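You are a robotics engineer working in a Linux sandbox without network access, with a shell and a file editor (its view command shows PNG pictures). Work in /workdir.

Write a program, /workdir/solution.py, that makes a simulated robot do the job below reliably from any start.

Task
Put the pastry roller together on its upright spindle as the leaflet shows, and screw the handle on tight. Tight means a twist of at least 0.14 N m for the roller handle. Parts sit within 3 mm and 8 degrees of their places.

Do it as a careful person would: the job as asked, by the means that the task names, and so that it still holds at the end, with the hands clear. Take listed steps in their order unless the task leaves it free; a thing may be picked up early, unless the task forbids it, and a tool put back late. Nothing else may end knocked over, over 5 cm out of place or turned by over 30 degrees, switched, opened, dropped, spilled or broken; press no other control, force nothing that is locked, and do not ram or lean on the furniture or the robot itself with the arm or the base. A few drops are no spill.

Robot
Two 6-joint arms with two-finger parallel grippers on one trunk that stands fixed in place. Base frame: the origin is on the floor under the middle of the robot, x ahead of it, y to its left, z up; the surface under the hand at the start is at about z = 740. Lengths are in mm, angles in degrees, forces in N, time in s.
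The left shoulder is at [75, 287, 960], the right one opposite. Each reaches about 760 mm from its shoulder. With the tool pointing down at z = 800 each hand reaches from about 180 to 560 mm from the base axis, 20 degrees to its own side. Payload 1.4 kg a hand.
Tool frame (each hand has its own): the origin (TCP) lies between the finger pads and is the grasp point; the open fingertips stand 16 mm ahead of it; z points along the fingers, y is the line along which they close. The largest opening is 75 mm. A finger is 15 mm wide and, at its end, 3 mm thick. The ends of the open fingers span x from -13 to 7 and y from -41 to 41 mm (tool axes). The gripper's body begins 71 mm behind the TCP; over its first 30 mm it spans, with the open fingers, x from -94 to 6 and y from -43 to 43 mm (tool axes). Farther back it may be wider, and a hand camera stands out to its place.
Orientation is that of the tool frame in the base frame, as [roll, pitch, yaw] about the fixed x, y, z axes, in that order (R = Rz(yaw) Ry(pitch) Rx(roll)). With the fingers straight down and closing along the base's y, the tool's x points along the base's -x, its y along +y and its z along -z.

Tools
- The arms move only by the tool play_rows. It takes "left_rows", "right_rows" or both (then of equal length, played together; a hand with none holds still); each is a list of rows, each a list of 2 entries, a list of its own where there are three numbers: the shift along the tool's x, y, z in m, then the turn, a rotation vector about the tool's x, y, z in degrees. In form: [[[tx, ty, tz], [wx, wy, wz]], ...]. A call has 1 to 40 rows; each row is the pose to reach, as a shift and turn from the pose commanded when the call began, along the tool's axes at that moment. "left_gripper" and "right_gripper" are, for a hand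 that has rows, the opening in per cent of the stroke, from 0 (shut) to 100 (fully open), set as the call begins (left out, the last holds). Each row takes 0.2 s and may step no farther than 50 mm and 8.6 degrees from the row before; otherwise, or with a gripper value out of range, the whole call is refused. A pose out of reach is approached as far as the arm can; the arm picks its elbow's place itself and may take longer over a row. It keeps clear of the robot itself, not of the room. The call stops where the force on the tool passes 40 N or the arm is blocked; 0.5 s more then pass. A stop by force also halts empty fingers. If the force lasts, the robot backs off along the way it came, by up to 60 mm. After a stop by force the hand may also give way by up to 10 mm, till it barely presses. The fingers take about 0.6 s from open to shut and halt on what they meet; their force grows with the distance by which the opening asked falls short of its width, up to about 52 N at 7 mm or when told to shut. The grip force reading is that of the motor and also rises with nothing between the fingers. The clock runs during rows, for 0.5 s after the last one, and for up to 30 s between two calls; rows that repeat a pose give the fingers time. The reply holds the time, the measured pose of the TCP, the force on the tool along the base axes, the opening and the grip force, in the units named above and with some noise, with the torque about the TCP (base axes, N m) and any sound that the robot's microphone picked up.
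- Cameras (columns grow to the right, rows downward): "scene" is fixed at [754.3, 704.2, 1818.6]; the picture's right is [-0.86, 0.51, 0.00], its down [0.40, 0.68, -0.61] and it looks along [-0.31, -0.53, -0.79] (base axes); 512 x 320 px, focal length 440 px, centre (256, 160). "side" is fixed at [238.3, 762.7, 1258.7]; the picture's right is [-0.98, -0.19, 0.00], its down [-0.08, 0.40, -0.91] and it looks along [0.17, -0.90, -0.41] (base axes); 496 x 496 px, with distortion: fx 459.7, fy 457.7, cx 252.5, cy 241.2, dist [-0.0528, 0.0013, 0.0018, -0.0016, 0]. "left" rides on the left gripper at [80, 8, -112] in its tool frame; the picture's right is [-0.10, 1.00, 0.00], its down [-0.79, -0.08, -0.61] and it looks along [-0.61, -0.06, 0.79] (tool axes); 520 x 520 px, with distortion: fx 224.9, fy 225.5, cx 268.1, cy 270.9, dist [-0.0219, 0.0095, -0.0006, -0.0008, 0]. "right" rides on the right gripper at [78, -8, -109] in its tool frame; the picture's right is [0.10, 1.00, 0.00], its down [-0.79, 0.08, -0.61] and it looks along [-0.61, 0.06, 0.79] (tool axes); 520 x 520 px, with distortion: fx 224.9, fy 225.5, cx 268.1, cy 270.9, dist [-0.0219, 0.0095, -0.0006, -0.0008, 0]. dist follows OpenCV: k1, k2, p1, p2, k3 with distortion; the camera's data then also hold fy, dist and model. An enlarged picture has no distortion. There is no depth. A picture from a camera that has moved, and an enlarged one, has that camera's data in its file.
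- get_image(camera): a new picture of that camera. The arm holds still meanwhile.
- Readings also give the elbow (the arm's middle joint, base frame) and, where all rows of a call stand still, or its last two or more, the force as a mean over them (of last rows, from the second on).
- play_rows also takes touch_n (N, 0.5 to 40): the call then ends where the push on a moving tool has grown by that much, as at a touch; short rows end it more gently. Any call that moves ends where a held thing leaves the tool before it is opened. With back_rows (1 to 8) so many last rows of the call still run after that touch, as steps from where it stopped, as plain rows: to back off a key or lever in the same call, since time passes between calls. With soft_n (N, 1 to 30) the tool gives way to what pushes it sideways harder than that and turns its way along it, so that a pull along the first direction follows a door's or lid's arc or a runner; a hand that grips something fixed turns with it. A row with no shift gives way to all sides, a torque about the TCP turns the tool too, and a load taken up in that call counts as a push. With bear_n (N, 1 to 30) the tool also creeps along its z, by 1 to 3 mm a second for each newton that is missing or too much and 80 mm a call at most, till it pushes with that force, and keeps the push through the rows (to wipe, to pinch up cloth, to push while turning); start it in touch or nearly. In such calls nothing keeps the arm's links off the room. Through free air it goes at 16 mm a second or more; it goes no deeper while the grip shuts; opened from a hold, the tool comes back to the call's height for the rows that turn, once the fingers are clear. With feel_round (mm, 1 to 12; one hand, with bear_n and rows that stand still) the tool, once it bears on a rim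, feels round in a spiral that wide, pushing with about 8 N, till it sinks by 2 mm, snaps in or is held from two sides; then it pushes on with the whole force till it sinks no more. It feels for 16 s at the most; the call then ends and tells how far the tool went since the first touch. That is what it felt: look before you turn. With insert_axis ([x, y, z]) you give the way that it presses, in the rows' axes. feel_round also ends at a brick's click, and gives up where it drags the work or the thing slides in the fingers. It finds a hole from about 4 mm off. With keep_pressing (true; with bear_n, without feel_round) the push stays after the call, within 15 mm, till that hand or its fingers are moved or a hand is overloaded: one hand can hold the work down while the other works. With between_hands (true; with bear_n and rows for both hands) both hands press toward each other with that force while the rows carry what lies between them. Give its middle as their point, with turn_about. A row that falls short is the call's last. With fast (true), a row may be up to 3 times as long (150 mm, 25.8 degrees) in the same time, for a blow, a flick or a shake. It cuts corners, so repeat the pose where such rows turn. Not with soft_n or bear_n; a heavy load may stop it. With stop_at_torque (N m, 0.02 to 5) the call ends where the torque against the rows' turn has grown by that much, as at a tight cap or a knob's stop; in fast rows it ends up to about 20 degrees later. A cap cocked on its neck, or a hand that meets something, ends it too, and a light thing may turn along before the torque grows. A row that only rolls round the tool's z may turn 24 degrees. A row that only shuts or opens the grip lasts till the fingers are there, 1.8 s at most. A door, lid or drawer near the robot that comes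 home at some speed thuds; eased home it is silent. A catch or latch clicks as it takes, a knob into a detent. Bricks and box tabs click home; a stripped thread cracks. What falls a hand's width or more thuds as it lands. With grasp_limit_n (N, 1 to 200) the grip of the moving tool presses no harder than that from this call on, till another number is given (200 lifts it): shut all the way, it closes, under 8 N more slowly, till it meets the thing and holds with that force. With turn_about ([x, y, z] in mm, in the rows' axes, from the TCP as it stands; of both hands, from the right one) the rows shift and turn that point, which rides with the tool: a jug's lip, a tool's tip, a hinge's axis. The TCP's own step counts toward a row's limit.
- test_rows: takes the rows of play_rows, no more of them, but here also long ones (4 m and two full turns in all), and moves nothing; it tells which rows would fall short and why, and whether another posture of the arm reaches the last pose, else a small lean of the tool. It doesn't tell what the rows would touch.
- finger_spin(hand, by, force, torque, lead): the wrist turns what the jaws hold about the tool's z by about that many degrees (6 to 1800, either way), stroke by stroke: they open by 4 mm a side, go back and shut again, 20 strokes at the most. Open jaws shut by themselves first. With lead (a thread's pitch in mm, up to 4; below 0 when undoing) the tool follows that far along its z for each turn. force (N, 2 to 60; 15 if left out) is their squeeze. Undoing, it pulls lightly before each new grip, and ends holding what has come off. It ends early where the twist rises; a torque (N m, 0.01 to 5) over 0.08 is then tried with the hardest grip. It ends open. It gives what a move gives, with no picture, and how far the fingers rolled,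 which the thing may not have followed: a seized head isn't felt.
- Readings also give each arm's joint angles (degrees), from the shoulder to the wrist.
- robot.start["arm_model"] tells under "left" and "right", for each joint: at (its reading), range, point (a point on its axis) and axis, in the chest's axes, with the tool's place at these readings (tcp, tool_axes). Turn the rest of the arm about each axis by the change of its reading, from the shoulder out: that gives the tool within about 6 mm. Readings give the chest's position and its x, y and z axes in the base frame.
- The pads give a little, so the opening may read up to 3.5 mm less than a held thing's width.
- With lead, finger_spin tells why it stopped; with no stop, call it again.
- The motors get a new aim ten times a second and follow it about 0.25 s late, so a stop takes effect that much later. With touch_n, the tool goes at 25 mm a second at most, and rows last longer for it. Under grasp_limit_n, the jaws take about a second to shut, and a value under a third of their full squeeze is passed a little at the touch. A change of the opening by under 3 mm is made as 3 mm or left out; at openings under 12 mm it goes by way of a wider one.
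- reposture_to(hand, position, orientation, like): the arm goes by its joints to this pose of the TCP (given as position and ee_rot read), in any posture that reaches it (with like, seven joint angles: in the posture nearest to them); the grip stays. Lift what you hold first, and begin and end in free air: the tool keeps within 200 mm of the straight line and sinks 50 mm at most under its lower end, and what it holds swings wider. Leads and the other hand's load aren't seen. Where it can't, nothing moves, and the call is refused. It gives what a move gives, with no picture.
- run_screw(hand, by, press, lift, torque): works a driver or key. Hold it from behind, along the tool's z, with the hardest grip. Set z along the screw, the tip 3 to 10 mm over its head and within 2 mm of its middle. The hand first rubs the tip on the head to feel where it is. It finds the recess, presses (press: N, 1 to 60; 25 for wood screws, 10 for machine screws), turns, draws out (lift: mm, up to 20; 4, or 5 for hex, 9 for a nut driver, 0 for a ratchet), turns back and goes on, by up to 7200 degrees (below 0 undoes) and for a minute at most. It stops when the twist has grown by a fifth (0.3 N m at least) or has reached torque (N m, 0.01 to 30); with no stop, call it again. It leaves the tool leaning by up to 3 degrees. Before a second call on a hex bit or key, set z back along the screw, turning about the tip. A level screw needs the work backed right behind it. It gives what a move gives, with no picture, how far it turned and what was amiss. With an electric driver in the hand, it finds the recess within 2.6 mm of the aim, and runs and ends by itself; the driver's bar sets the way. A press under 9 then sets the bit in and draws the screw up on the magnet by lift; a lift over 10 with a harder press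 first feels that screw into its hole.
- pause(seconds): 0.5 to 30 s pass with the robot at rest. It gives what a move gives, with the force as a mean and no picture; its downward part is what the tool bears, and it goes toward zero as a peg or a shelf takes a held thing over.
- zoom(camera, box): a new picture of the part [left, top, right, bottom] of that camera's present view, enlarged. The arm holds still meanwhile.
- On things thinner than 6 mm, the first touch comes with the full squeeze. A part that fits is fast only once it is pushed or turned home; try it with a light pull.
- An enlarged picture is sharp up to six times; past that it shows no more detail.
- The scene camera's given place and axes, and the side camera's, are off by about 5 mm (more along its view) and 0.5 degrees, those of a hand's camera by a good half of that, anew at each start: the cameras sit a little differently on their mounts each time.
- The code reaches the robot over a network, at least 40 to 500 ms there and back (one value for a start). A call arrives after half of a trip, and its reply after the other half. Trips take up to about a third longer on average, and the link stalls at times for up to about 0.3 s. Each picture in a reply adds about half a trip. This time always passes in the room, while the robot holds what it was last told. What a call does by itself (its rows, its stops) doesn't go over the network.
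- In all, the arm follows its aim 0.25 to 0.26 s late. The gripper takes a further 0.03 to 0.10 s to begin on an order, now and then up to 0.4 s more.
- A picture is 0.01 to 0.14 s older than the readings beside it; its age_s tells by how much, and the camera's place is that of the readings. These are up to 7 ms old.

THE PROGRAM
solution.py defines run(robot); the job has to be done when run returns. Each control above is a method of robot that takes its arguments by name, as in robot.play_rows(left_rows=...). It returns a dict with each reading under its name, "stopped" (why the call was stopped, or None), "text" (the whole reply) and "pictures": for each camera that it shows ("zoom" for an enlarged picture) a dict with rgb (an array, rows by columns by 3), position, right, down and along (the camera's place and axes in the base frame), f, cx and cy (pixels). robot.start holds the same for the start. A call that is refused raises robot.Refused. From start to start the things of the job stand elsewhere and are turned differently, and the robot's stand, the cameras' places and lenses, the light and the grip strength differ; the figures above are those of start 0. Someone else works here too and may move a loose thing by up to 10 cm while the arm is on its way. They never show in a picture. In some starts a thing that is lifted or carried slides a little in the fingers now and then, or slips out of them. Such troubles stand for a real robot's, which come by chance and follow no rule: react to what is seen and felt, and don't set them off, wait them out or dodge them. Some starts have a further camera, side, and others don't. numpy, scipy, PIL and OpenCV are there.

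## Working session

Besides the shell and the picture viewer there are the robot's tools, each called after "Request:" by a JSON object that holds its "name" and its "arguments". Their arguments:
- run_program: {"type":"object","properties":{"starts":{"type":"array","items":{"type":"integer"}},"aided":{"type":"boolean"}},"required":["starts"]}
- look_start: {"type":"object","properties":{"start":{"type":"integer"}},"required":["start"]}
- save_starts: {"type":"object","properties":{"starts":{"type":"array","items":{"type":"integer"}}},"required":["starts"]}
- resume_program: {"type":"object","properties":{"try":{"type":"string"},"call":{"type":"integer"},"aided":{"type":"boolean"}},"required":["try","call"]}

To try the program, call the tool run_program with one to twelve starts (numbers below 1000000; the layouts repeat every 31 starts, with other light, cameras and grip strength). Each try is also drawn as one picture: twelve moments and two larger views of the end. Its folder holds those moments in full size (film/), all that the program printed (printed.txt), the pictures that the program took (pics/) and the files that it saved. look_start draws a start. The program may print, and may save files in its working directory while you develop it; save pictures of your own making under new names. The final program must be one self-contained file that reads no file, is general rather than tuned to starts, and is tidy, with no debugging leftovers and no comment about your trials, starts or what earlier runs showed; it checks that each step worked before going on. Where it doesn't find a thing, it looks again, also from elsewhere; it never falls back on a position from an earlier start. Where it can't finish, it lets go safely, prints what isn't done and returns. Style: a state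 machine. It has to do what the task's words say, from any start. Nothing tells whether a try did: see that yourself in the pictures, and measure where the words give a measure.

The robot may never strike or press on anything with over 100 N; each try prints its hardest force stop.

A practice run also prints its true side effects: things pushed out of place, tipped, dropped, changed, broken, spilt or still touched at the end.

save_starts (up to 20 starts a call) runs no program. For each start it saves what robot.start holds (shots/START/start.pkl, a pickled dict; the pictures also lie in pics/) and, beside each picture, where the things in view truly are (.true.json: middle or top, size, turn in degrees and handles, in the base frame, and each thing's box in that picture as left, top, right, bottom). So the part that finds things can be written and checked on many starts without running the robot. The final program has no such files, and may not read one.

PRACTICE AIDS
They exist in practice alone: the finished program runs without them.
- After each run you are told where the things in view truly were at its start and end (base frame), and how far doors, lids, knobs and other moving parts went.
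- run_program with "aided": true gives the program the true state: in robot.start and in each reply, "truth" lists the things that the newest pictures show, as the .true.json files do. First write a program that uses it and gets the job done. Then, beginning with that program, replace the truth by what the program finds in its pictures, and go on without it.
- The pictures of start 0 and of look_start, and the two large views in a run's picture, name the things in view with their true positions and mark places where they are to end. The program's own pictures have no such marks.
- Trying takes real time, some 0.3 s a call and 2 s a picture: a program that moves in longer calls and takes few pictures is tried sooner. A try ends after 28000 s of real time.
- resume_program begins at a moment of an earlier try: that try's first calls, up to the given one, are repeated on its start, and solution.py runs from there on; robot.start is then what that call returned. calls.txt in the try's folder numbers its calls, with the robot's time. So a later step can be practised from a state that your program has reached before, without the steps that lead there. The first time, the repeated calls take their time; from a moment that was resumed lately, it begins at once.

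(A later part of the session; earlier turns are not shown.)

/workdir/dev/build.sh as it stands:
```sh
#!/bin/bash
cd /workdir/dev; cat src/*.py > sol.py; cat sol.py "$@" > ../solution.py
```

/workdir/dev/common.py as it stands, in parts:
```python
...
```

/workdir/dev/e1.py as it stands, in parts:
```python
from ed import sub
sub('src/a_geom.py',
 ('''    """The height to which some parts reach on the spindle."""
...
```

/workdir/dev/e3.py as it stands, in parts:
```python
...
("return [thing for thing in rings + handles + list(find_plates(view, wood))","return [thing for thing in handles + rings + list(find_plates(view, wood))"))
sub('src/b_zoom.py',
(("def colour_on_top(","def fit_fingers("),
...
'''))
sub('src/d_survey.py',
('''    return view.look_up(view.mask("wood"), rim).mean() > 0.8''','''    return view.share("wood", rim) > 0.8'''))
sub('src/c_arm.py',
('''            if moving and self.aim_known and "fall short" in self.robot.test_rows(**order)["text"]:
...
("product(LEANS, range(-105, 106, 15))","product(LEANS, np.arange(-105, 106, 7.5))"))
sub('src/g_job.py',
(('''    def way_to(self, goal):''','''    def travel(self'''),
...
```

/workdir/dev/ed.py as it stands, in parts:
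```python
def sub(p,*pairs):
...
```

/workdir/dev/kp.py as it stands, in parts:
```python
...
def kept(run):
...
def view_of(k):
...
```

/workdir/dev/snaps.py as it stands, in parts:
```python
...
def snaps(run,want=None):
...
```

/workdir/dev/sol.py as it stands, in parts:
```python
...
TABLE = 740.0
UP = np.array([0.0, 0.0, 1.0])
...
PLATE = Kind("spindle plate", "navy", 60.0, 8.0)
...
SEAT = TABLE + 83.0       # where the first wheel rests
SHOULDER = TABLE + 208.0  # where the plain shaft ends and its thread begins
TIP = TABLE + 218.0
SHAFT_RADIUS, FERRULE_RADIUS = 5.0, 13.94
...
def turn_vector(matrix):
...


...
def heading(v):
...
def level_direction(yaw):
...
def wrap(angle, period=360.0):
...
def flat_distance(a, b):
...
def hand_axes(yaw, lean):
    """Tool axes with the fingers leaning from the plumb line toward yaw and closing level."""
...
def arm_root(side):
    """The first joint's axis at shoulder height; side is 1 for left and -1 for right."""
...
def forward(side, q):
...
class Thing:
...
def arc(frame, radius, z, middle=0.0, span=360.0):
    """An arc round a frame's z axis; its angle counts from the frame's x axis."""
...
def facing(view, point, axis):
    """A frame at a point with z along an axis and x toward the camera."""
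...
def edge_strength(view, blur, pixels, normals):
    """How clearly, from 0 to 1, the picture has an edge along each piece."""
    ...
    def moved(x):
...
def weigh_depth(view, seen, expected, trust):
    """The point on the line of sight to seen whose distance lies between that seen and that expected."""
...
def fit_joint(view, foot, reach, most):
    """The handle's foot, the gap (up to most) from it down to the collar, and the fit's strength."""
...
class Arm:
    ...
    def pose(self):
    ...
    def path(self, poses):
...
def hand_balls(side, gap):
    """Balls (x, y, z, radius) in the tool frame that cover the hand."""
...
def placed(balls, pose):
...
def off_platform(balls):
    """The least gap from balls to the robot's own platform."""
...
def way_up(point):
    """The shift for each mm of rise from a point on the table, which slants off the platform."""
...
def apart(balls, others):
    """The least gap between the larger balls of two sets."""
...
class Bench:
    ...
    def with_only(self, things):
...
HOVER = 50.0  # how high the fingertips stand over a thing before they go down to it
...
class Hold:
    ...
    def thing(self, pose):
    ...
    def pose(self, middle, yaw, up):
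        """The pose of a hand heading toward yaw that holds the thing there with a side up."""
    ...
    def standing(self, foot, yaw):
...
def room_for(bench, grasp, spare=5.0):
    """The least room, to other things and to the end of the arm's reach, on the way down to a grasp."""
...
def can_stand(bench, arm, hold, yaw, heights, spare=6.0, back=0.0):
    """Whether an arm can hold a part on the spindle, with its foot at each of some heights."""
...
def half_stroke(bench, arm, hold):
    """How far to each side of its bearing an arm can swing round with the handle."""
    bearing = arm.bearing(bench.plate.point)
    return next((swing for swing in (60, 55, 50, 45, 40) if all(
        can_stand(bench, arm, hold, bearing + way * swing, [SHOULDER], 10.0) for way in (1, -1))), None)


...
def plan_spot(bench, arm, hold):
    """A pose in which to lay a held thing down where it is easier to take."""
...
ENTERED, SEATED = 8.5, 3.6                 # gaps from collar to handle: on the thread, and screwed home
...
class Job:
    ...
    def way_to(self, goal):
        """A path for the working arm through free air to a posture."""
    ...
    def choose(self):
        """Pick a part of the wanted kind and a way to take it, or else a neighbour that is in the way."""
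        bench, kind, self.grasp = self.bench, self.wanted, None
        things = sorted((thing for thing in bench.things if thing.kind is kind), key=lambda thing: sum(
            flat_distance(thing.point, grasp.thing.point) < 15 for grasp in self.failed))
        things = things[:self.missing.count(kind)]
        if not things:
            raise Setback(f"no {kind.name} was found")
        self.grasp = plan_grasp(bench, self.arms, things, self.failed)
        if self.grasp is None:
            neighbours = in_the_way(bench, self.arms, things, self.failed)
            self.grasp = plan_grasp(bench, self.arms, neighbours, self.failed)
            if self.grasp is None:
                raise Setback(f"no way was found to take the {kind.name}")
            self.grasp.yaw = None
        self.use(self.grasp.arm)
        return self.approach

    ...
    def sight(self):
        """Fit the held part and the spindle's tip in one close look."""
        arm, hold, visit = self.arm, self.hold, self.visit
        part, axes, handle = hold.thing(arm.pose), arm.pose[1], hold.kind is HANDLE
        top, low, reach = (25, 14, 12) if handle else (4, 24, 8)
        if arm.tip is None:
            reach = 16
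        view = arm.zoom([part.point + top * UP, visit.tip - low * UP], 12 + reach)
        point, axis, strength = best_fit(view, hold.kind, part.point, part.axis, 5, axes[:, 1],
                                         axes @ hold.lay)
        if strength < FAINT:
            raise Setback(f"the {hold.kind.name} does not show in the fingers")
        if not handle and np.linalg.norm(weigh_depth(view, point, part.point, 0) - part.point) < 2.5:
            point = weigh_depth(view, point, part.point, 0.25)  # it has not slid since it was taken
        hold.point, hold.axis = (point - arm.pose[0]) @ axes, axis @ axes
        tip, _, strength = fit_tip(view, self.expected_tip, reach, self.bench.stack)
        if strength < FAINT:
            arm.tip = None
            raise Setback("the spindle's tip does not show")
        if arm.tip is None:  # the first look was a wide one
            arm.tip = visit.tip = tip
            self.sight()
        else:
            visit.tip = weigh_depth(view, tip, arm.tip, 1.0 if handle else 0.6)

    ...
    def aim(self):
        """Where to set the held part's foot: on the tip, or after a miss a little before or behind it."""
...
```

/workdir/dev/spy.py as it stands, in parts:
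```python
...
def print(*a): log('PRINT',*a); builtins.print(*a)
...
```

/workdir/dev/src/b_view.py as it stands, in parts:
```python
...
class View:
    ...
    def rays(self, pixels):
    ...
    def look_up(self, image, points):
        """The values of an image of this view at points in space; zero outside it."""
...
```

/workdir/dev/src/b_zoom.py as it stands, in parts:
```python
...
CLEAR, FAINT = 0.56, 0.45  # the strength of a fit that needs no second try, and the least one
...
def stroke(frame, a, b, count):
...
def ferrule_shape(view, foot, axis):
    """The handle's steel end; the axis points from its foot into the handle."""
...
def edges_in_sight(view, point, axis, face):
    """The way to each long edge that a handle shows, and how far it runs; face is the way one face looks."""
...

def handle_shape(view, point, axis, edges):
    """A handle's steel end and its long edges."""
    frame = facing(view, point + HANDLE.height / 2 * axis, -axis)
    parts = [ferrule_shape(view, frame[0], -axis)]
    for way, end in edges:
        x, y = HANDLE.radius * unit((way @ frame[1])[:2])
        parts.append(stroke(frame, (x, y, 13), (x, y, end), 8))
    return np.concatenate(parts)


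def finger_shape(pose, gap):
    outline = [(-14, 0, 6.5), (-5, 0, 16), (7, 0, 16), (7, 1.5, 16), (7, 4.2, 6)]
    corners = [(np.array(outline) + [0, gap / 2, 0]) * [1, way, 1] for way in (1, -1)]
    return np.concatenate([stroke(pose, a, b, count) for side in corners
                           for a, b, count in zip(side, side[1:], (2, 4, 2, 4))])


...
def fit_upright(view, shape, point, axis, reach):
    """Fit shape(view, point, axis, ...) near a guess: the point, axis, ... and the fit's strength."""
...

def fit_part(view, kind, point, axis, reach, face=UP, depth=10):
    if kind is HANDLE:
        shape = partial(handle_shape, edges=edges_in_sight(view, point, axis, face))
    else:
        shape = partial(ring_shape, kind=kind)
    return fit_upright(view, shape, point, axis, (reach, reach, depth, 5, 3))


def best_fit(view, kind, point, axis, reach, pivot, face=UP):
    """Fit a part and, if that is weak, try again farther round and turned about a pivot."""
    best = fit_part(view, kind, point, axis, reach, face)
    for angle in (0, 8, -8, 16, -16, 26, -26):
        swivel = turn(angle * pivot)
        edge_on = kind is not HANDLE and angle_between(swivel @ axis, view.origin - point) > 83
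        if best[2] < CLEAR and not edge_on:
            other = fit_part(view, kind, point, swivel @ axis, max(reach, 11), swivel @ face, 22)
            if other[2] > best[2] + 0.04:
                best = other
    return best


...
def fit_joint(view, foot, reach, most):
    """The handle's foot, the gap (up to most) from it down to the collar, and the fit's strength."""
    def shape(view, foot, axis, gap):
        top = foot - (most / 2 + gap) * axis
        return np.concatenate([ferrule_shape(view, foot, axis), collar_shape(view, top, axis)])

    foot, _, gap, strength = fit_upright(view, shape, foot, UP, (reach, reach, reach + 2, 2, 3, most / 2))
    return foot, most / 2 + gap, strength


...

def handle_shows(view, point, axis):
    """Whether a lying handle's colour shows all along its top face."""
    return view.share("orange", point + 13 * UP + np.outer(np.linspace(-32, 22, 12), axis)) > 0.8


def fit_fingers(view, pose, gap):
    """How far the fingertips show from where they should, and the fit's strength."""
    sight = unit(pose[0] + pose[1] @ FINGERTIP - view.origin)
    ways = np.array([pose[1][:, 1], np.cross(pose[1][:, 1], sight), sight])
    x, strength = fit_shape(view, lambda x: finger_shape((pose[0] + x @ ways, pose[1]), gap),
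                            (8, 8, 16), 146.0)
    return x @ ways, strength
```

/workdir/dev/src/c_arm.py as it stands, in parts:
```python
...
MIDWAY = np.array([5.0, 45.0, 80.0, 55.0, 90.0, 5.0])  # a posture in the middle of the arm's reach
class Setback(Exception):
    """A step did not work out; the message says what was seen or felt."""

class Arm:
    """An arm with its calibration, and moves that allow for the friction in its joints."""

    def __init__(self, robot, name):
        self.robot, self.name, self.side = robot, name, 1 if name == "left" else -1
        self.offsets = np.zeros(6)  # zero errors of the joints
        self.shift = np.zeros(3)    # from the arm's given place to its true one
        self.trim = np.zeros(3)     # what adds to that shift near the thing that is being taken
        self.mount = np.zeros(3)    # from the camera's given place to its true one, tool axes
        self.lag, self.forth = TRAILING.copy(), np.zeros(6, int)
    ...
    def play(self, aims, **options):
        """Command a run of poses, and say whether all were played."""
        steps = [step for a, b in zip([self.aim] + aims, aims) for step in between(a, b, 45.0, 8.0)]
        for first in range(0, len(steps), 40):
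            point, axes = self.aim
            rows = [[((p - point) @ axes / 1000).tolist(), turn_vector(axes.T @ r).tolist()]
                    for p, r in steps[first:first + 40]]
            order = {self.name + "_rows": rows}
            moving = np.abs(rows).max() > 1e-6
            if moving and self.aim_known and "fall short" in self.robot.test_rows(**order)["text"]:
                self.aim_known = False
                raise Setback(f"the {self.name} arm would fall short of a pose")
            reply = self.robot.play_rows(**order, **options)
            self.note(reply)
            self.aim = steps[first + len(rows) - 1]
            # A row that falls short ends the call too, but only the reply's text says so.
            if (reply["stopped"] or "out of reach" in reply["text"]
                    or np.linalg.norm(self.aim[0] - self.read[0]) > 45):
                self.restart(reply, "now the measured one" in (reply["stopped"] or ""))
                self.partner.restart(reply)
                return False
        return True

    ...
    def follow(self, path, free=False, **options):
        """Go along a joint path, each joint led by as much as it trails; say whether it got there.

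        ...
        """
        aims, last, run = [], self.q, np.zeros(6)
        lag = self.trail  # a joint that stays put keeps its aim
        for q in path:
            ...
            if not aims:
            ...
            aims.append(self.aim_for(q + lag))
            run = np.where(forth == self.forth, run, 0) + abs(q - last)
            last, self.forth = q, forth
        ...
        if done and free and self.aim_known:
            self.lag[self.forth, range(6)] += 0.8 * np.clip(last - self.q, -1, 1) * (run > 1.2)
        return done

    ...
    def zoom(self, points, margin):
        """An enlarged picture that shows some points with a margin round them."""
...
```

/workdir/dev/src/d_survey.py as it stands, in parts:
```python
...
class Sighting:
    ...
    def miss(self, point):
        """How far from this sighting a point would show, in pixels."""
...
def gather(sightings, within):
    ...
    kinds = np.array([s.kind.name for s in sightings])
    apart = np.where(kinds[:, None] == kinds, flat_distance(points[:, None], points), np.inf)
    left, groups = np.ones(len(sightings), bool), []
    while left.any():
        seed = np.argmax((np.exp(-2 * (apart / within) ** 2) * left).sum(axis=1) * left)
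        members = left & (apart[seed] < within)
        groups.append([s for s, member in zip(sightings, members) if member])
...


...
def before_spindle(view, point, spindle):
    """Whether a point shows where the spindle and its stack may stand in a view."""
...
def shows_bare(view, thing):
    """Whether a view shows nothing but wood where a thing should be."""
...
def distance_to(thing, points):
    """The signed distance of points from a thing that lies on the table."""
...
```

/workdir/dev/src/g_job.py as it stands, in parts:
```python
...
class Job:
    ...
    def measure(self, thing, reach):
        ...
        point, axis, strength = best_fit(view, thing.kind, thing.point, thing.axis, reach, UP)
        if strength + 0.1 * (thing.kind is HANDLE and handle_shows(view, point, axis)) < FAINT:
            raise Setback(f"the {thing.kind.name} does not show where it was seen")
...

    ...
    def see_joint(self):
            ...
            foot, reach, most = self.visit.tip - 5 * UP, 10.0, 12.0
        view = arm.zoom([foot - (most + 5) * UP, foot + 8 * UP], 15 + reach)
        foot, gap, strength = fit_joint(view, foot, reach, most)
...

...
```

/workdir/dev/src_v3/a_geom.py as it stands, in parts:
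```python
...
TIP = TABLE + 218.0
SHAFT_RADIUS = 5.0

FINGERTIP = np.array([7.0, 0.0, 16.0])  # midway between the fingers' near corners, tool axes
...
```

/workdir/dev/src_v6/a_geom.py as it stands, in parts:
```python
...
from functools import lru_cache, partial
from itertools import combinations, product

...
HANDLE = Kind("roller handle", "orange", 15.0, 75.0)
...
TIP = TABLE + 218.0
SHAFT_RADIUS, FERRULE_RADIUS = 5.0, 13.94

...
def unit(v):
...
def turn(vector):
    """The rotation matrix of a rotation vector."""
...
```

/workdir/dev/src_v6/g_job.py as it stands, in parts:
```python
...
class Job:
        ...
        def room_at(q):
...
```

View /workdir/dev/m1.png

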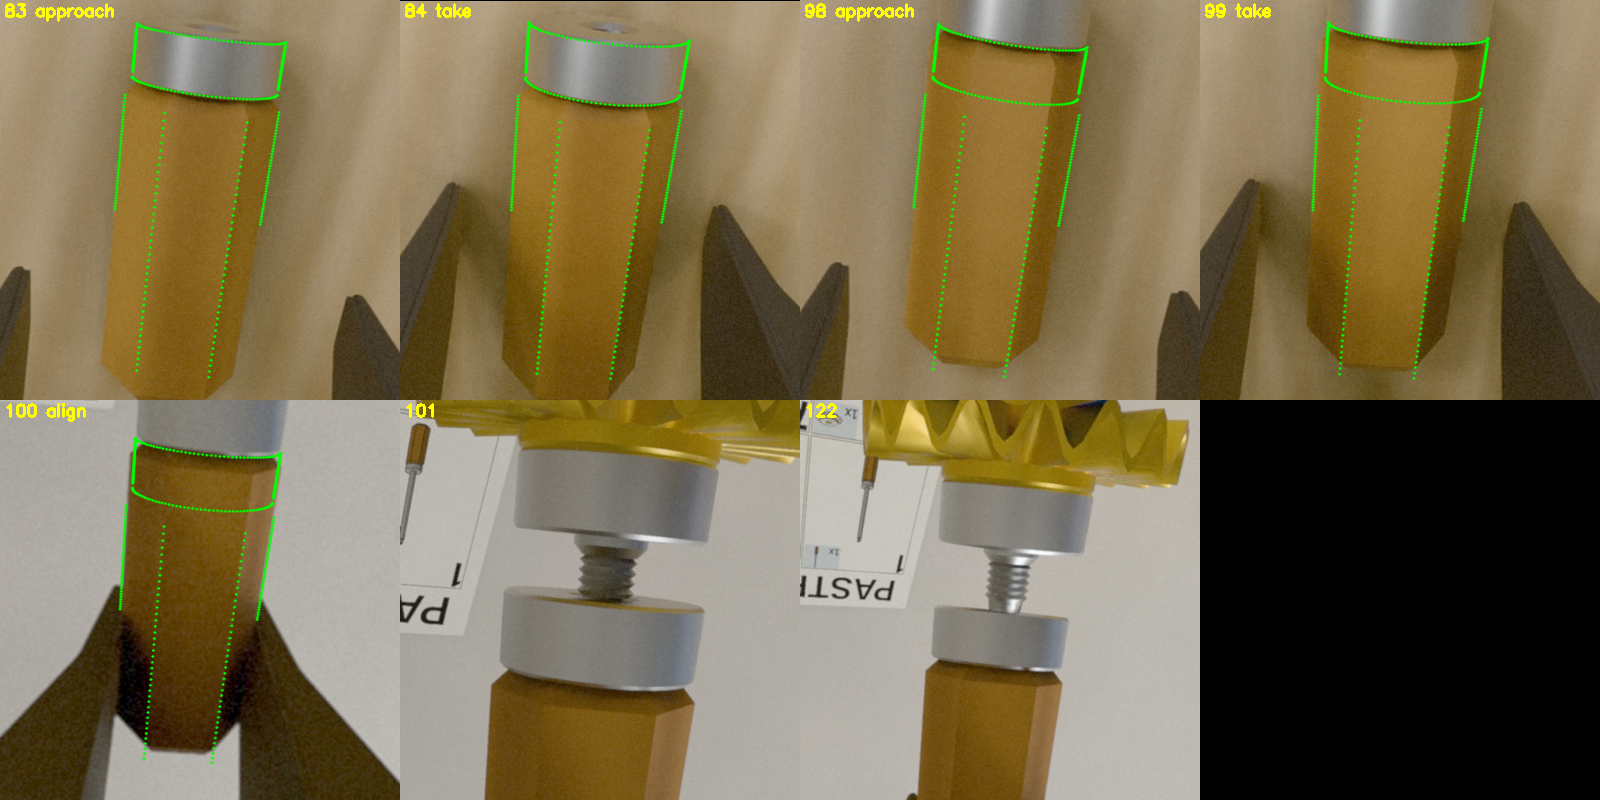

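```bash
cd /workdir/dev && cat > t74.py <<'E'
from kp import *
def steel(view, foot, axis):
    frame, heights = facing(view, foot, axis), np.arange(-9, 30)
    blueness = [np.median(view.look_up(view.tint[..., 1], arc(frame, FERRULE_RADIUS, z, 0, 90))) for z in heights]
    steps = np.convolve(blueness, np.sign(np.arange(-5, 6)) / 5, "valid")
    k = np.argmax(steps)
    return int(heights[k+5]-10), round(float(steps[k]),2)
out={}
for run in sorted(glob.glob('../runs/03[01]_*')):
    K=kept(run.split('/')[-1])
    for i,k in enumerate(K):
        F=[f for f in k.get('fits',[]) if f[0]=='fit_part' and f[1][0]=='roller handle']
        if F:
            f=max(F,key=lambda f:f[2][2]); r=steel(view_of(k),f[2][0]+37.5*f[2][1],-f[2][1]); out.setdefault(k['tag'],[]).append(r)
            if abs(r[0])>2 or r[1]<0.6: print(run,i,k['tag'],r,round(float(f[2][2]),2))
        elif k['tag'] in('enter','engage','regrip','screw','revisit') and not k.get('fits') and k['kind']=='roller handle':
            v=view_of(k); sp=np.array([t['centre'] for t in k['truth'] if t['name']=='roller spindle'][0])
            tips=[f[2][0] for kk in K[:i] for f in kk.get('fits',[]) if f[0]=='fit_tip']
            foot,gap,s=fit_joint(v,tips[-1]-3*UP,10,20); r=steel(v,foot,UP); out.setdefault('joint',[]).append(r)
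            if abs(r[0])>2 or r[1]<0.6: print(run,i,k['tag'],r,round(gap,1),round(float(s),2))
for t,r in out.items(): r=np.array(r); print(t,len(r),np.percentile(r[:,0],[5,50,95]),np.percentile(r[:,1],[0,5,50,95]).round(2).tolist())
E
time python3 t74.py
```

```text
../runs/031_start357 98 approach (-10, 1.1) 0.48
../runs/031_start357 99 take (-10, 1.1) 0.5
../runs/031_start357 100 align (-9, 1.42) 0.67
../runs/031_start357 103 align (-9, 1.45) 0.67
../runs/031_start357 104 align (-9, 1.42) 0.65
../runs/031_start357 106 enter (-9, 1.4) 17.5 0.6
../runs/031_start357 107 align (-9, 1.42) 0.65
../runs/031_start357 110 align (-9, 1.42) 0.65
../runs/031_start357 113 align (-9, 1.42) 0.66
../runs/031_start357 114 align (-9, 1.44) 0.66
../runs/031_start357 117 align (-9, 1.43) 0.66
../runs/031_start357 120 align (-9, 1.44) 0.67
../runs/031_start357 123 engage (-12, 1.29) 2.2 0.53
../runs/031_start357 124 regrip (-9, 0.02) 11.0 0.45
../runs/031_start357 125 regrip (14, 0.02) 14.0 0.56
../runs/031_start357 126 revisit (-5, 0.01) 10.1 0.47
../runs/031_start366 70 align (-9, 1.3) 0.59
approach 35 [-1.   0.   1.3] [0.83, 0.94, 1.17, 1.46]
take 37 [-1.  0.  2.] [0.78, 0.86, 1.15, 1.41]
align 42 [-9.  0.  1.] [1.25, 1.27, 1.4, 1.47]
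joint 121 [0. 0. 1.] [0.01, 1.29, 1.4, 1.55]
real	6m46.797s
user	12m47.249s
sys	0m17.697s
```

```bash
cd /workdir/dev && cat > t75.py <<'E'
from snaps import *
for run,call,st in(('031_start357',406,'approach'),('031_start365',460,'lay_aside'),('031_start365',468,'approach')):
  for n,name,j in snaps(run,lambda n,s:n==call and s==st):
    a=j.arm; a.check_aim=lambda:None; a.aim_known=True
    if st=='approach': a.gap=j.grasp.gap; pose=j.grasp.pose(HOVER)
    else: p=plan_spot(j.bench,a,j.hold); pose=(p[0]+HOVER*UP,p[1])
    P=np.array(j.way_to(a.path([pose])[0])); print(run,len(P),'from',a.q,'to',P[-1])
    print([round(np.linalg.norm(turn_vector(a.aim[1].T@forward(a.side,q)[1]))) for q in P[:42]])
E
python3 t75.py
```

```text
031_start357 38 from [ 10.8  31.  104.   45.3  88.4 -85.5] to [ -6.9  34.6 103.4  41.6  78.6  77.1]
[6, 12, 17, 22, 27, 31, 36, 41, 45, 50, 54, 59, 63, 68, 73, 78, 83, 89, 95, 101, 106, 111, 116, 121, 125, 130, 134, 139, 143, 147, 152, 156, 160, 164, 168, 172, 177, 179]
031_start365 38 from [  21.3   73.8   36.7   49.3  101.5 -110.8] to [-3.  40.8 97.  51.  60.9 99. ]
[4, 7, 11, 15, 20, 24, 29, 34, 39, 45, 50, 56, 62, 69, 76, 84, 91, 99, 107, 114, 122, 129, 137, 145, 152, 160, 167, 175, 178, 171, 163, 156, 149, 142, 137, 132, 128, 124]
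031_start365 34 from [-3.2 40.6 95.4 55.8 59.1 98.8] to [ 22.3  47.   81.8  57.3  93.4 -56.2]
[7, 13, 20, 26, 33, 39, 46, 52, 58, 65, 71, 78, 85, 92, 99, 105, 110, 115, 119, 124, 128, 132, 136, 140, 144, 148, 152, 157, 161, 165, 169, 173, 178, 178]
```

```bash
cd /workdir/dev && cat > e4.py <<'E'
from ed import sub
sub('src/a_geom.py',("from itertools import combinations, product","from itertools import combinations, product, takewhile"))
sub('src/c_arm.py',
('''        for first in range(0, len(steps), 40):
            point, axes = self.aim
            rows = [[((p - point) @ axes / 1000).tolist(), turn_vector(axes.T @ r).tolist()]
                    for p, r in steps[first:first + 40]]
''','''        while steps:
            rows = rows_for(self.aim, steps)
'''),
('''            self.aim = steps[first + len(rows) - 1]
''','''            self.aim, steps = steps[len(rows) - 1], steps[len(rows):]
'''),
('''class Arm:
''','''def rows_for(start, poses):
    """Rows for as many poses as one call takes, which must stay well within half a turn."""
    point, axes = start
    rows = ([((p - point) @ axes / 1000).tolist(), turn_vector(axes.T @ r).tolist()] for p, r in poses[:40])
    return list(takewhile(lambda row: np.linalg.norm(row[1]) < 150, rows))


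class Arm:
'''))
sub('src/b_zoom.py',
(('def handle_shape(','def finger_shape('),
'''def handle_shape(view, point, axis, edges):
    """A handle's steel end and its long edges; the axis points away from the steel end."""
    frame = facing(view, point - HANDLE.height / 2 * axis, axis)
    parts = [ferrule_shape(view, frame[0], axis)]
    for way, end in edges:
        x, y = HANDLE.radius * unit((way @ frame[1])[:2])
        parts.append(stroke(frame, (x, y, 13), (x, y, end), 8))
    return np.concatenate(parts)


'''),
(('def fit_part(','def best_fit('),
'''def steel_offset(view, foot, axis):
    """How much farther from a handle's foot than it should its steel gives way to wood, if it does."""
    frame, heights = facing(view, foot, axis), np.arange(-9, 30)
    blueness = [np.median(view.look_up(view.tint[..., 1], arc(frame, FERRULE_RADIUS, z, 0, 90)))
                for z in heights]
    steps = np.convolve(blueness, np.sign(np.arange(-5, 6)) / 5, "valid")
    return heights[np.argmax(steps) + 5] - FERRULE_LENGTH if steps.max() > 0.45 else None


def fit_handle(view, shape, point, axis, reach, over_foot=0.0):
    """Fit a shape with the handle's steel end in it, whose two rims only colour tells apart."""
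    for _ in range(2):
        fit = fit_upright(view, shape, point, axis, reach)
        point, axis = fit[:2]
        offset = steel_offset(view, point - over_foot * axis, axis)
        if offset is None:
            break
        if abs(offset) < 5:
            return fit
        point, reach = point + offset * axis, (3, 3, *reach[2:])
    return *fit[:-1], 0.0


def fit_part(view, kind, point, axis, reach, face=UP, depth=10):
    reach = reach, reach, depth, 5, 3
    if kind is not HANDLE:
        return fit_upright(view, partial(ring_shape, kind=kind), point, axis, reach)
    shape = partial(handle_shape, edges=edges_in_sight(view, point, axis, face))
    point, axis, strength = fit_handle(view, shape, point, -axis, reach, HANDLE.height / 2)
    return point, -axis, strength


'''),
("fit_upright(view, shape, foot, UP, (reach, reach, reach + 2, 2, 3, most / 2))","fit_handle(view, shape, foot, UP, (reach, reach, reach + 2, 2, 3, most / 2))"),
(('def handle_shows(','def fit_fingers('),''))
sub('src/a_geom.py',("SHAFT_RADIUS, FERRULE_RADIUS = 5.0, 13.94","SHAFT_RADIUS = 5.0\nFERRULE_RADIUS, FERRULE_LENGTH = 13.94, 10.0  # the handle's steel end"))
sub('src/g_job.py',("if strength + 0.1 * (thing.kind is HANDLE and handle_shows(view, point, axis)) < FAINT:","if strength < FAINT - 0.1 * (thing.kind is HANDLE):  # a handle's colours vouch for its fit"),
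("view = arm.zoom([foot - (most + 5) * UP, foot + 8 * UP], 15 + reach)","view = arm.zoom([foot - (most + 5) * UP, foot + 10 * UP], 15 + reach)"))
E
python3 e4.py && ./build.sh spy.py && cat > t76.py <<'E'
from kp import *
for run in ('031_start357','031_start366','031_start365'):
    K=kept(run)
    for i,k in enumerate(K):
        F=[f for f in k.get('fits',[]) if f[0]=='fit_part' and f[1][0]=='roller handle']
        if F and (run[-1]!='7' or i<105):
            f=F[0]; r=fit_part(view_of(k),HANDLE,*f[1][1:]); print(run[-3:],i,k['tag'],r[0]-f[2][0],round(float(f[2][2]),2),round(float(r[2]),2))
        elif run[-1]=='7' and i in(102,106,122,123,124,125):
            tips=[f[2][0] for kk in K[:i] for f in kk.get('fits',[]) if f[0]=='fit_tip']
            print(i,'joint',np.round(fit_joint(view_of(k),tips[-1]+(10 if i in(122,123) else 3)*UP,6,20)[1:],2).tolist())
E
python3 t76.py
```

```text
357 66 approach [0. 0. 0.] 0.56 0.56
357 67 take [0. 0. 0.] 0.51 0.51
357 83 approach [-0.   0.3 -0.7] 0.51 0.52
357 84 take [0. 0. 0.] 0.57 0.57
357 98 approach [ 0.7  9.  -2.4] 0.48 0.54
357 99 take [0.3 9.5 0.1] 0.5 0.47
357 100 align [ 0.5  0.3 -9. ] 0.67 0.71
102 joint [7.31, 0.73]
357 103 align [  1.7   1.1 -10.1] 0.67 0.74
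357 104 align [ 0.7  0.6 -9.7] 0.65 0.73
106 joint [9.07, 0.53]
122 joint [8.75, 0.54]
123 joint [5.59, 0.41]
124 joint [7.44, 0.0]
125 joint [3.95, 0.0]
366 68 approach [0. 0. 0.] 0.66 0.66
366 69 take [0. 0. 0.] 0.62 0.62
366 70 align [0. 0. 0.] 0.56 0.56
366 71 align [ 0.1 -0.2  0.2] 0.58 0.58
366 72 align [ 0.6 -0.5 -0.1] 0.57 0.56
365 71 approach [-10.9   8.9   2.1] 0.33 0.42
365 73 approach [-0. -0. -0.] 0.53 0.53
365 74 take [0. 0. 0.] 0.66 0.66
365 88 approach [0.2 0.2 0.8] 0.59 0.58
365 89 take [-0.  -0.  -0.3] 0.62 0.62
365 90 align [ 0.  0. -0.] 0.75 0.75
```

```bash
cd /workdir/dev && sed -n 244,268p ../runs/031_start365/log.txt | cut -c1-110; cat > t77.py <<'E'
from kp import *
from t25 import draw
K=kept('031_start365'); k=K[71]; v=view_of(k); f=k['fits'][0]
r=best_fit(v,HANDLE,f[1][1],f[1][2],11,UP); print(r,[(t['centre'],t['yaw']) for t in k['truth'] if t['name']=='roller handle'])
E
python3 t77.py; cd ..; grep -h -A1 "    joint" runs/03[01]_*/log.txt | grep -B1 "^retry\|^engage" | grep -o "gap [0-9.]*\|, 9[89][0-9].0\], \|, 100[0-9].0\], " | paste - - | awk '{print $2,$4}' | sort -n | tr '\n' ';'
```

```text
   right [ 660.4 -152.8  754. ] yaw -40 lean 53 roll 0 gap 54.0 syaw None
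approach call 432 t 656
    fit_part #71 moved [ 2.2  9.4 -5. ] axis [-56.5   9.3   0.2] s 0.33
    fit_part #71 moved [21.3 -2.1  0.8] axis [-57.    5.6  -0.4] s 0.3
    fit_part #71 moved [14.1  0.7  5.4] axis [-57.3  -1.3   1.1] s 0.34
    fit_part #71 moved [-8.9  6.3 -4.8] axis [-55.   16.2   1. ] s 0.53
    fit_part #71 moved [29.4  3.  -1.2] axis [-56.2  -9.8   5.5] s 0.31
    fit_part #71 moved [-10.4   3.   -3.6] axis [-53.6  20.2  -0.9] s 0.5
    fit_part #71 moved [21.6  2.7 -0.9] axis [-54.3 -17.8   3.8] s 0.37
    fit_part #71 moved [-4.3 -3.9 -9.1] axis [-50.7  26.6   0.6] s 0.34
   trim [ 0.3 -7.  -0.6] next choose
choose call 437 t 666 roller handle
   right [ 660.2 -148.1  754. ] yaw 130 lean -25 roll -15 gap 54.0 syaw None
approach call 437 t 666
    fit_part #73 moved [-1.5  1.1 -0.3] axis [43.3 37.5  2. ] s 0.53
    fit_part #73 moved [-1.3  1.2 -0.7] axis [43.3 37.5  1.7] s 0.53
    fit_part #73 moved [-3.9 -1.2  9.3] axis [33.9 46.1  2.4] s 0.45
    fit_part #73 moved [-3.4  1.   3.7] axis [45.7 34.5  2.2] s 0.4
    fit_part #73 moved [-1.6 -4.1 11.6] axis [24.9 51.6 -2.3] s 0.36
    fit_part #73 moved [  3.1   7.8 -19.3] axis [54.4 17.8  1.3] s 0.32
    fit_part #73 moved [ 10.1  -0.2 -17.5] axis [20.4 53.5 -0. ] s 0.34
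    fit_part #73 moved [-5.   3.   5.8] axis [55.4 14.1  3.9] s 0.31
   trim [ 1.  -6.1 -0.3] next take
take call 442 t 680
    settle 2 [  0.4 -11.   -2.9]
(array([ 657.8, -142.1,  749.2]), array([-0.6,  0.8,  0. ]), np.float64(0.5260895923901421)) [([659.0, -140.0, 754.0], -52.0)]
2.4 997.0],;6.9 992.0],;7.1 992.0],;7.2 992.0],;7.2 992.0],;7.3 992.0],;7.3 992.0],;7.3 992.0],;7.3 992.0],;7.3 992.0],;7.3 992.0],;7.3 992.0],;7.3 992.0],;7.3 992.0],;7.4 992.0],;7.4 992.0],;7.4 992.0],;7.5 992.0],;7.6 992.0],;7.7 992.0],;7.7 992.0],;7.7 992.0],;9.4 995.0],;9.6 995.0],;9.6 995.0],;11.4 995.0],;11.6 995.0],;16.5 992.0],;16.5 992.0],;18.1 996.0],;18.1 996.0],;18.1 996.0],;18.4 997.0],;
```

```bash
cd /workdir/dev && ./build.sh && cat > lint.py <<'E'
import ast,re,collections
s=open('sol.py').read(); t=ast.parse(s)
uses=collections.Counter()
for n in ast.walk(t):
    if isinstance(n,ast.Name) and isinstance(n.ctx,ast.Load): uses[n.id]+=1
    if isinstance(n,ast.Attribute) and isinstance(n.ctx,ast.Load): uses[n.attr]+=1
for n in ast.walk(t):
    names=[]
    if isinstance(n,(ast.FunctionDef,ast.ClassDef)): names=[n.name]
    if isinstance(n,(ast.Import,ast.ImportFrom)): names=[a.asname or a.name for a in n.names]
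    if isinstance(n,ast.Name) and isinstance(n.ctx,ast.Store): names=[n.id]
    if isinstance(n,ast.Attribute) and isinstance(n.ctx,ast.Store): names=[n.attr]
    for x in names:
        if not uses[x] and x not in('_','__init__'): print('unused',x,n.lineno)
    if isinstance(n,ast.FunctionDef):
        loads={m.id for m in ast.walk(n) if isinstance(m,ast.Name) and isinstance(m.ctx,ast.Load)}
        st={m.id for m in ast.walk(n) if isinstance(m,ast.Name) and isinstance(m.ctx,ast.Store)}|{a.arg for a in n.args.args}
        for x in st-loads-{'_','self'}: print('unused local',x,'in',n.name)
top={n.name for n in t.body if isinstance(n,(ast.FunctionDef,ast.ClassDef))}
for n in ast.walk(t):
    if isinstance(n,ast.FunctionDef):
        st={m.id for m in ast.walk(n) if isinstance(m,ast.Name) and isinstance(m.ctx,ast.Store)}|{a.arg for a in n.args.args}
        for x in st&top: print('shadows',x,'in',n.name)
L=s.split('\n'); print(len(L),'lines;',[(w,sum(len(l)>w for l in L)) for w in(100,104,108,110)])
for i,l in enumerate(L):
    if len(l)>108: print(i+1,len(l),l.strip()[:70])
E
python3 lint.py
```

```text
shadows apart in gather
shadows run in follow
1956 lines; [(100, 67), (104, 32), (108, 6), (110, 1)]
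458 109 """The way to each long edge that a handle shows, and how far it runs;
964 111 rim = [thing.point + 0.75 * min(thing.kind.radius, 18) * level_directi
976 110 loose = [s for s in sightings if s.kind is not PLATE and not before_sp
1269 109 self.axes = turn(wrap(heading(across) - heading(self.axes[:, 1]) + sel
1647 109 if max(abs(ahead) - 5 if thing.kind is HANDLE else abs(ahead + 0.7) - 
1863 109 """One stroke.  The light grip is a clutch: a tight handle presses the
```

```bash
cd /workdir/dev && grep -h "heard" ../runs/03*/log.txt | sed 's/.*heard/heard/' | sort | uniq -c; awk 'length>100 {print substr(FILENAME,5,3)":"FNR":"$0}' src/*.py
```

```text
      1 heard: thud, thud
a_g:54:    """The height to which some parts reach on the spindle; each beds a little into the one below."""
b_v:90:        return wood | (abs(red - 0.12 * shade) < 0.06) & (abs(blue + 0.45 * shade) < 0.17) & (shade < 1)
b_v:132:    return np.array([moments["m10"] / moments["m00"], moments["m01"] / moments["m00"], outline[0, 2]])
b_v:201:        steel = [view.look_up(pale, middle + cap @ [end, np.cross(UP, end), UP]).mean() for end in ends]
b_z:76:    """The way to each long edge that a handle shows, and how far it runs; face is the way one face looks."""
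b_z:123:    for blur, side, share in ((0.45, None, 1.0), (0.25, 0.6, 0.7), (0.14, 0.25, 0.25), (0.12, 0.08, 0.08)):
b_z:129:            halves = np.round(reach * np.linalg.norm(slopes, axis=-1).mean(axis=(1, 2)) / scale / 0.7)
b_z:133:                edge_strength(view, blur, pixels + np.tensordot(some, slopes, 1), normals).mean(axis=1)
b_z:149:    """Fit shape(view, point, axis, ...) near a guess: the point, axis, ... and the fit's strength."""
b_z:164:    """How much farther from a handle's foot than it should its steel gives way to wood, if it does."""
b_z:209:    return fit_upright(view, partial(tip_shape, stack=stack), point, UP, (reach, reach, reach + 2, 0.3, 3))
b_z:213:    """The point on the line of sight to seen whose distance lies between that seen and that expected."""
b_z:214:    share = trust + (1 - trust) * flat_distance(expected, view.origin) / flat_distance(seen, view.origin)
b_z:219:    """The handle's foot, the gap (up to most) from it down to the collar, and the fit's strength."""
b_z:224:    foot, _, gap, strength = fit_handle(view, shape, foot, UP, (reach, reach, reach + 2, 2, 3, most / 2))
c_a:15:    rows = ([((p - point) @ axes / 1000).tolist(), turn_vector(axes.T @ r).tolist()] for p, r in poses[:40])
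c_a:47:        """Calibrate by the six joints' zero errors and the TCP's error in the middle of its reach."""
c_a:49:        self.shift = errors[6:] + forward(self.side, MIDWAY)[0] - forward(self.side, MIDWAY + errors[:6])[0]
c_a:60:        """Share a thing's miss out between the arm's trim and the thing's place, whose height is known."""
c_a:68:        """The joint readings that put the tool truly at a pose, and how far the arm could stretch on."""
c_a:73:        """The posture for a pose, or None unless the joints keep spare degrees and the arm some slack."""
c_a:140:        """In free air, give the aim up as unknown if it seems to lie farther off than friction allows."""
c_a:178:            if np.linalg.norm(off[:2]) < within or np.linalg.norm((slopes @ steps)[:2]) < within / 2:
c_a:187:            hand=self.name, position=aim[0].tolist(), like=list(self.reply[self.name + "_joint angles"]),
c_a:209:        margin *= self.lens.focal[0] / ((np.array(points) - self.lens.origin) @ self.lens.axes[:, 2]).min()
d_s:43:        return np.reshape([(s.view.origin - s.z * UP, s.view.axes @ s.ray) for s in seen], (-1, 2, 3))
d_s:48:    places = lines[:, :, 0] - lines[:, :, 1] * lines[:, :, 0, 2:] / np.minimum(lines[:, :, 1, 2:], -0.05)
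d_s:121:    rim = [thing.point + 0.75 * min(thing.kind.radius, 18) * level_direction(yaw) for yaw in range(0, 360, 30)]
d_s:126:    """The spindle's plate and all loose things on which the views agree, the best supported first."""
d_s:133:    loose = [s for s in sightings if s.kind is not PLATE and not before_spindle(s.view, s.point, plate.point)]
d_s:137:        if (len(group) >= min(2, len(views)) and len(group) > sum(shows_bare(view, thing) for view in views)
e_r:46:    """The gap to the platform from an arm's balls, and from where the robot takes that hand to be."""
e_r:47:    return off_platform(np.r_[balls, placed(hand_balls(arm.side, round(gap)), forward(arm.side, q))])
e_r:114:        gaps += [distance_to(thing, points) for thing in self.things + [self.plate] if thing is not but]
e_r:125:                           for b in self.things] for a in seen]).reshape(len(seen), len(self.things))
e_r:126:        return {self.things[j]: seen[i] for i, j in zip(*linear_sum_assignment(moved)) if moved[i, j] < 130}
f_p:18:        """The hold that comes of shutting the fingers, which centre the thing and square a handle."""
f_p:54:    """A way to take a thing; yaw is the hand's heading at the spindle, if it can go straight there."""
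f_p:69:        self.axes = turn(wrap(heading(across) - heading(self.axes[:, 1]) + self.askew, 180) * UP) @ self.axes
f_p:73:        corners = np.array(list(product((7, -5), (-self.gap / 2, self.gap / 2), (16,)))) @ self.axes.T
f_p:108:    """The least room, to other things and to the end of the arm's reach, on the way down to a grasp."""
f_p:136:        can_stand(bench, arm, hold, bearing + way * swing, [SHOULDER], 10.0) for way in (1, -1))), None)
f_p:143:        fits = (can_stand(bench, arm, hold, bearing, [TIP + 45, SHOULDER]) and half_stroke(bench, arm, hold)
f_p:179:    return [other for other in bench.things if grasp and room_for(bench.with_only([other]), grasp) < 1]
f_p:189:    costs = (abs(flat_distance(spots, arm_root(arm.side)) - 390) + 2 * np.maximum(330 - spots[:, 0], 0)
g_j:7:AIMS = (0, 1, -1, 0, 2, -2, 1, -1, 3, -3)  # steps along the line of sight, in which a picture tells least
g_j:8:ENTERED, SEATED = 8.5, 3.6                 # gaps from collar to handle: on the thread, and screwed home
g_j:21:    stroke: float = 0.0                         # how far to each side the hand swings with the handle
g_j:22:    tops: dict = field(default_factory=dict)    # the collar's top, as seen from angles along that swing
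g_j:96:        aside = max(above + np.outer([1, -1, 0], [1.3, 0, 0, 0, 2, -2]), key=lambda q: min(room_at(q), 6))
g_j:102:            raise Setback(f"the fingers stand {self.arm.gap} mm apart and hold no {self.hold.kind.name}")
g_j:123:        poses = [((point + 25 * way) * [1, arm.side, 1], hand_axes((yaw + 18 * way[1]) * arm.side, lean))
g_j:175:        """Pick a part of the wanted kind and a way to take it, or else a neighbour that is in the way."""
g_j:177:        things = sorted((thing for thing in bench.things if thing.kind is kind), key=lambda thing: sum(
g_j:243:            if max(abs(ahead) - 5 if thing.kind is HANDLE else abs(ahead + 0.7) - 2.8, miss[2] - 4) < leeway:
g_j:274:    # ------------------------------------------------------------------------ putting a part on the spindle
g_j:292:        if not handle and np.linalg.norm(weigh_depth(view, point, part.point, 0) - part.point) < 2.5:
g_j:317:        """Where to set the held part's foot: on the tip, or after a miss a little before or behind it."""
g_j:397:    # ------------------------------------------------------------------------ screwing the handle on
g_j:413:        """The path on which the hand goes round the spindle, to an angle from the visit's heading."""
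g_j:419:        return arm.path([visit.hold.standing(foot, visit.yaw + angle) for foot, angle in zip(feet, angles)])
g_j:422:        """Turn the handle back and then on, and try with a light pull whether its thread has caught."""
g_j:459:        """One stroke.  The light grip is a clutch: a tight handle presses the fingers apart and slips by."""
g_j:485:        """Open empty fingers, and bring the hand into free air: off the spindle, or up from the table."""
g_j:490:        if self.bench.plate and flat_distance(point, self.bench.plate.point) < 35 and point[2] > SEAT:
g_j:517:        pose = visit.hold.standing(visit.tip + max(self.bench.top - TIP, -60) * UP * (not handle), yaw)
g_j:546:        undone = [f"the {kind.name} is not on" for kind in self.missing] + ["the handle is not tight"]
```

```bash
cd /workdir/dev && cp -r src src_v7 && cat > e5.py <<'E'
import glob,re
R={
'a_g':{54:'''    """The height that some parts reach on the spindle; each beds a little into the one below."""'''},
'b_v':{90:'''        shaded = (abs(red - 0.12 * shade) < 0.06) & (abs(blue + 0.45 * shade) < 0.17) & (shade < 1)
        return wood | shaded''',
132:'''    return np.r_[moments["m10"] / moments["m00"], moments["m01"] / moments["m00"], outline[0, 2]]''',
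201:'''        steel = [view.look_up(pale, middle + cap @ [end, np.cross(UP, end), UP]).mean()
                 for end in ends]'''},
'b_z':{76:'''    """For a handle with one face toward face, the way to each long edge that shows and its end."""''',
123:'''    for blur, side, share in FIT_STAGES:''',
129:'''            speeds = np.linalg.norm(slopes, axis=-1).mean(axis=(1, 2))
            halves = np.round(reach * speeds / scale / 0.7)''',
133:'''                edge_strength(view, blur, pixels + np.tensordot(some, slopes, 1), normals)''',
134:'''                for some in np.array_split(tries, len(tries) // 4000 + 1)]).mean(axis=1)''',
149:'''    """Fit shape(view, point, axis, ...) near a guess: the point, axis, ... and the strength."""''',
164:'''    """How far beyond where it should a handle's steel gives way to wood; None if it does not."""''',
209:'''    reach = reach, reach, reach + 2, 0.3, 3
    return fit_upright(view, partial(tip_shape, stack=stack), point, UP, reach)''',
213:'''    """The point on the line of sight whose distance lies between that seen and that expected."""''',
214:'''    ratio = flat_distance(expected, view.origin) / flat_distance(seen, view.origin)
    share = trust + (1 - trust) * ratio''',
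219:'''    """The handle's foot, the gap (up to most) from it down to the collar, and the strength."""''',
224:'''    reach = reach, reach, reach + 2, 2, 3, most / 2
    foot, _, gap, strength = fit_handle(view, shape, foot, UP, reach)'''},
'c_a':{15:'''    rows = ([((p - point) @ axes / 1000).tolist(), turn_vector(axes.T @ r).tolist()]
            for p, r in poses[:40])''',
47:'''        """Calibrate by the joints' zero errors and the TCP's error in the middle of its reach."""''',
49:'''        self.shift = (errors[6:] + forward(self.side, MIDWAY)[0]
                      - forward(self.side, MIDWAY + self.offsets)[0])''',
60:'''        """Share a miss out between the arm's trim and a thing's place, whose height is known."""''',
68:'''        """The joint readings that truly put the tool at a pose, and the arm's slack there."""''',
73:'''        """The posture for a pose, if it leaves the joints spare degrees and the arm some slack."""''',
140:'''        """In free air, give the aim up as unknown if it seems farther off than friction allows."""''',
178:'''            gain = np.linalg.norm((slopes @ steps)[:2])
            if np.linalg.norm(off[:2]) < within or gain < within / 2:''',
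187:'''            hand=self.name, position=aim[0].tolist(),
            like=list(self.reply[self.name + "_joint angles"]),''',
209:'''        depth = ((np.array(points) - self.lens.origin) @ self.lens.axes[:, 2]).min()
        margin *= self.lens.focal[0] / depth'''},
'd_s':{43:'''        lines = [(s.view.origin - s.z * UP, s.view.axes @ s.ray) for s in seen]
        return np.reshape(lines, (-1, 2, 3))''',
48:'''    origins, rays = lines[:, :, 0], lines[:, :, 1]
    places = origins - rays * origins[..., 2:] / np.minimum(rays[..., 2:], -0.05)''',
121:'''    radius = 0.75 * min(thing.kind.radius, 18)
    rim = [thing.point + radius * level_direction(yaw) for yaw in range(0, 360, 30)]''',
126:'''    """The spindle's plate and the loose things that the views agree on, the surest first."""''',
133:'''    loose = [s for s in sightings
             if s.kind is not PLATE and not before_spindle(s.view, s.point, plate.point)]''',
137:'''        if (len(group) >= min(2, len(views))
                and len(group) > sum(shows_bare(view, thing) for view in views)'''},
'e_r':{46:'''    """The gap to the platform from an arm's balls, and from where the robot reads its hand."""''',
47:'''    as_read = placed(hand_balls(arm.side, round(gap)), forward(arm.side, q))
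    return off_platform(np.r_[balls, as_read])''',
114:'''        gaps += [distance_to(thing, points) for thing in self.things + [self.plate]
                 if thing is not but]''',
125:'''                           for b in self.things] for a in seen])
        pairs = zip(*linear_sum_assignment(moved.reshape(len(seen), len(self.things))))''',
126:'''        return {self.things[j]: seen[i] for i, j in pairs if moved[i, j] < 130}'''},
'f_p':{18:'''        """The hold after shutting the fingers, which centre the thing and square a handle."""''',
54:'''    """A way to take a thing; yaw is the heading at the spindle, if it can go straight there."""''',
69:'''        amiss = wrap(heading(across) - heading(self.axes[:, 1]) + self.askew, 180)
        self.axes = turn(amiss * UP) @ self.axes''',
73:'''        corners = np.array(list(product((7, -5), (-self.gap / 2, self.gap / 2), (16,))))''',
74:'''        z, rise = TABLE - (corners @ self.axes[2]).min(), above * way_up(self.thing.point)''',
108:'''    """The least room, to other things and to the end of the arm's reach, going down to a grasp."""''',
135:'''    return next((swing for swing in (60, 55, 50, 45, 40)''',
136:'''                 if all(can_stand(bench, arm, hold, yaw, [SHOULDER], 10.0)
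                        for yaw in (bearing + swing, bearing - swing))), None)''',
143:'''        fits = (can_stand(bench, arm, hold, bearing, [TIP + 45, SHOULDER])
                and half_stroke(bench, arm, hold)''',
179:'''    return [other for other in bench.things
            if grasp and room_for(bench.with_only([other]), grasp) < 1]''',
189:'''    costs = (abs(flat_distance(spots, arm_root(arm.side)) - 390)
             + 2 * np.maximum(330 - spots[:, 0], 0)'''},
'g_j':{7:'''AIMS = (0, 1, -1, 0, 2, -2, 1, -1, 3, -3)  # steps in depth, of which a picture tells least''',
8:'''ENTERED, SEATED = 8.5, 3.6                 # gaps from collar to handle: on the thread, and home''',
21:'''    stroke: float = 0.0                         # how far to each side the hand swings the handle''',
22:'''    tops: dict = field(default_factory=dict)    # the collar's top, seen from angles of that swing''',
96:'''        aside = max(above + np.outer([1, -1, 0], [1.3, 0, 0, 0, 2, -2]),
                    key=lambda q: min(room_at(q), 6))''',
100:'''        kind, gap = self.hold.kind, self.arm.gap''',
101:'''        if not 1.24 * kind.radius < gap < 2 * kind.radius + 2:''',
102:'''            raise Setback(f"the fingers stand {gap} mm apart and hold no {kind.name}")''',
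123:'''        poses = [((point + 25 * way) * [1, arm.side, 1],
                  hand_axes((yaw + 18 * way[1]) * arm.side, lean))''',
175:'''        """Pick a part of the wanted kind, or a neighbour in its way, and a way to take it."""''',
177:'''        things = [thing for thing in bench.things if thing.kind is kind]
        things.sort(key=lambda thing: sum(flat_distance(thing.point, grasp.thing.point) < 15''',
178:'''                                          for grasp in self.failed))''',
243:'''            beyond = abs(ahead) - 5 if thing.kind is HANDLE else abs(ahead + 0.7) - 2.8
            if max(beyond, miss[2] - 4) < leeway:''',
292:'''        slid = np.linalg.norm(weigh_depth(view, point, part.point, 0) - part.point)
        if not handle and slid < 2.5:''',
293:'''            point = weigh_depth(view, point, part.point, 0.25)''',
317:'''        """Where to set the part's foot: on the tip, or after a miss just before or behind it."""''',
413:'''        """The hand's path round the spindle, to an angle from the visit's heading."""''',
419:'''        return arm.path(map(visit.hold.standing, feet, visit.yaw + angles))''',
422:'''        """Turn the handle back and then on, and try with a light pull whether it has caught."""''',
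459:'''        """One stroke, with the grip as a clutch: a tight handle presses the fingers apart."""''',
485:'''        """Open empty fingers, and bring the hand off the spindle or up from the table."""''',
489:'''        point, plate = arm.pose[0], self.bench.plate''',
490:'''        if plate and flat_distance(point, plate.point) < 35 and point[2] > SEAT:''',
517:'''        below = 0 if handle else min(TIP - self.bench.top, 60)
        pose = visit.hold.standing(visit.tip - below * UP, yaw)''',
546:'''        undone = [f"the {kind.name} is not on" for kind in self.missing]
        undone.append("the handle is not tight")'''}}
for f in sorted(glob.glob('src/*.py')):
    L=open(f).read().split('\n')
    for n,new in R.get(f[4:7],{}).items():
        if len(L[n-1])<=100: print('short:',f[4:7],n,L[n-1].strip())
        L[n-1]=new
    s='\n'.join(L); s=re.sub(r'^# -{70,} ','# '+'-'*64+' ',s,flags=re.M); s=re.sub(r'^    # -{70,} ','    # '+'-'*60+' ',s,flags=re.M)
    open(f,'w').write(s)
from ed import sub
sub('src/d_survey.py',("    apart = np.where(kinds","    gaps = np.where(kinds"),("(apart / within)","(gaps / within)"),("(apart[seed] <","(gaps[seed] <"))
sub('src/c_arm.py',("aims, last, run = [], self.q","aims, last, onward = [], self.q"),("run = np.where(forth == self.forth, run, 0)","onward = np.where(forth == self.forth, onward, 0)"),("(run > 1.2)","(onward > 1.2)"))
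E
python3 e5.py && ./build.sh && python3 lint.py; awk 'length>100 {print FILENAME":"FNR":"$0}' src/*.py
```

```text
short: b_z 134 for some in np.array_split(tries, len(tries) // 4000 + 1)])
short: f_p 74 z, rise = TABLE - corners[:, 2].min(), above * way_up(self.thing.point)
short: f_p 135 return next((swing for swing in (60, 55, 50, 45, 40) if all(
short: g_j 100 width = 2 * self.hold.kind.radius
short: g_j 101 if not 0.62 * width < self.arm.gap < width + 2:
short: g_j 178 flat_distance(thing.point, grasp.thing.point) < 15 for grasp in self.failed))
short: g_j 293 point = weigh_depth(view, point, part.point, 0.25)  # it has not slid since it was taken
short: g_j 489 point = arm.pose[0]
1987 lines; [(100, 0), (104, 0), (108, 0), (110, 0)]
```

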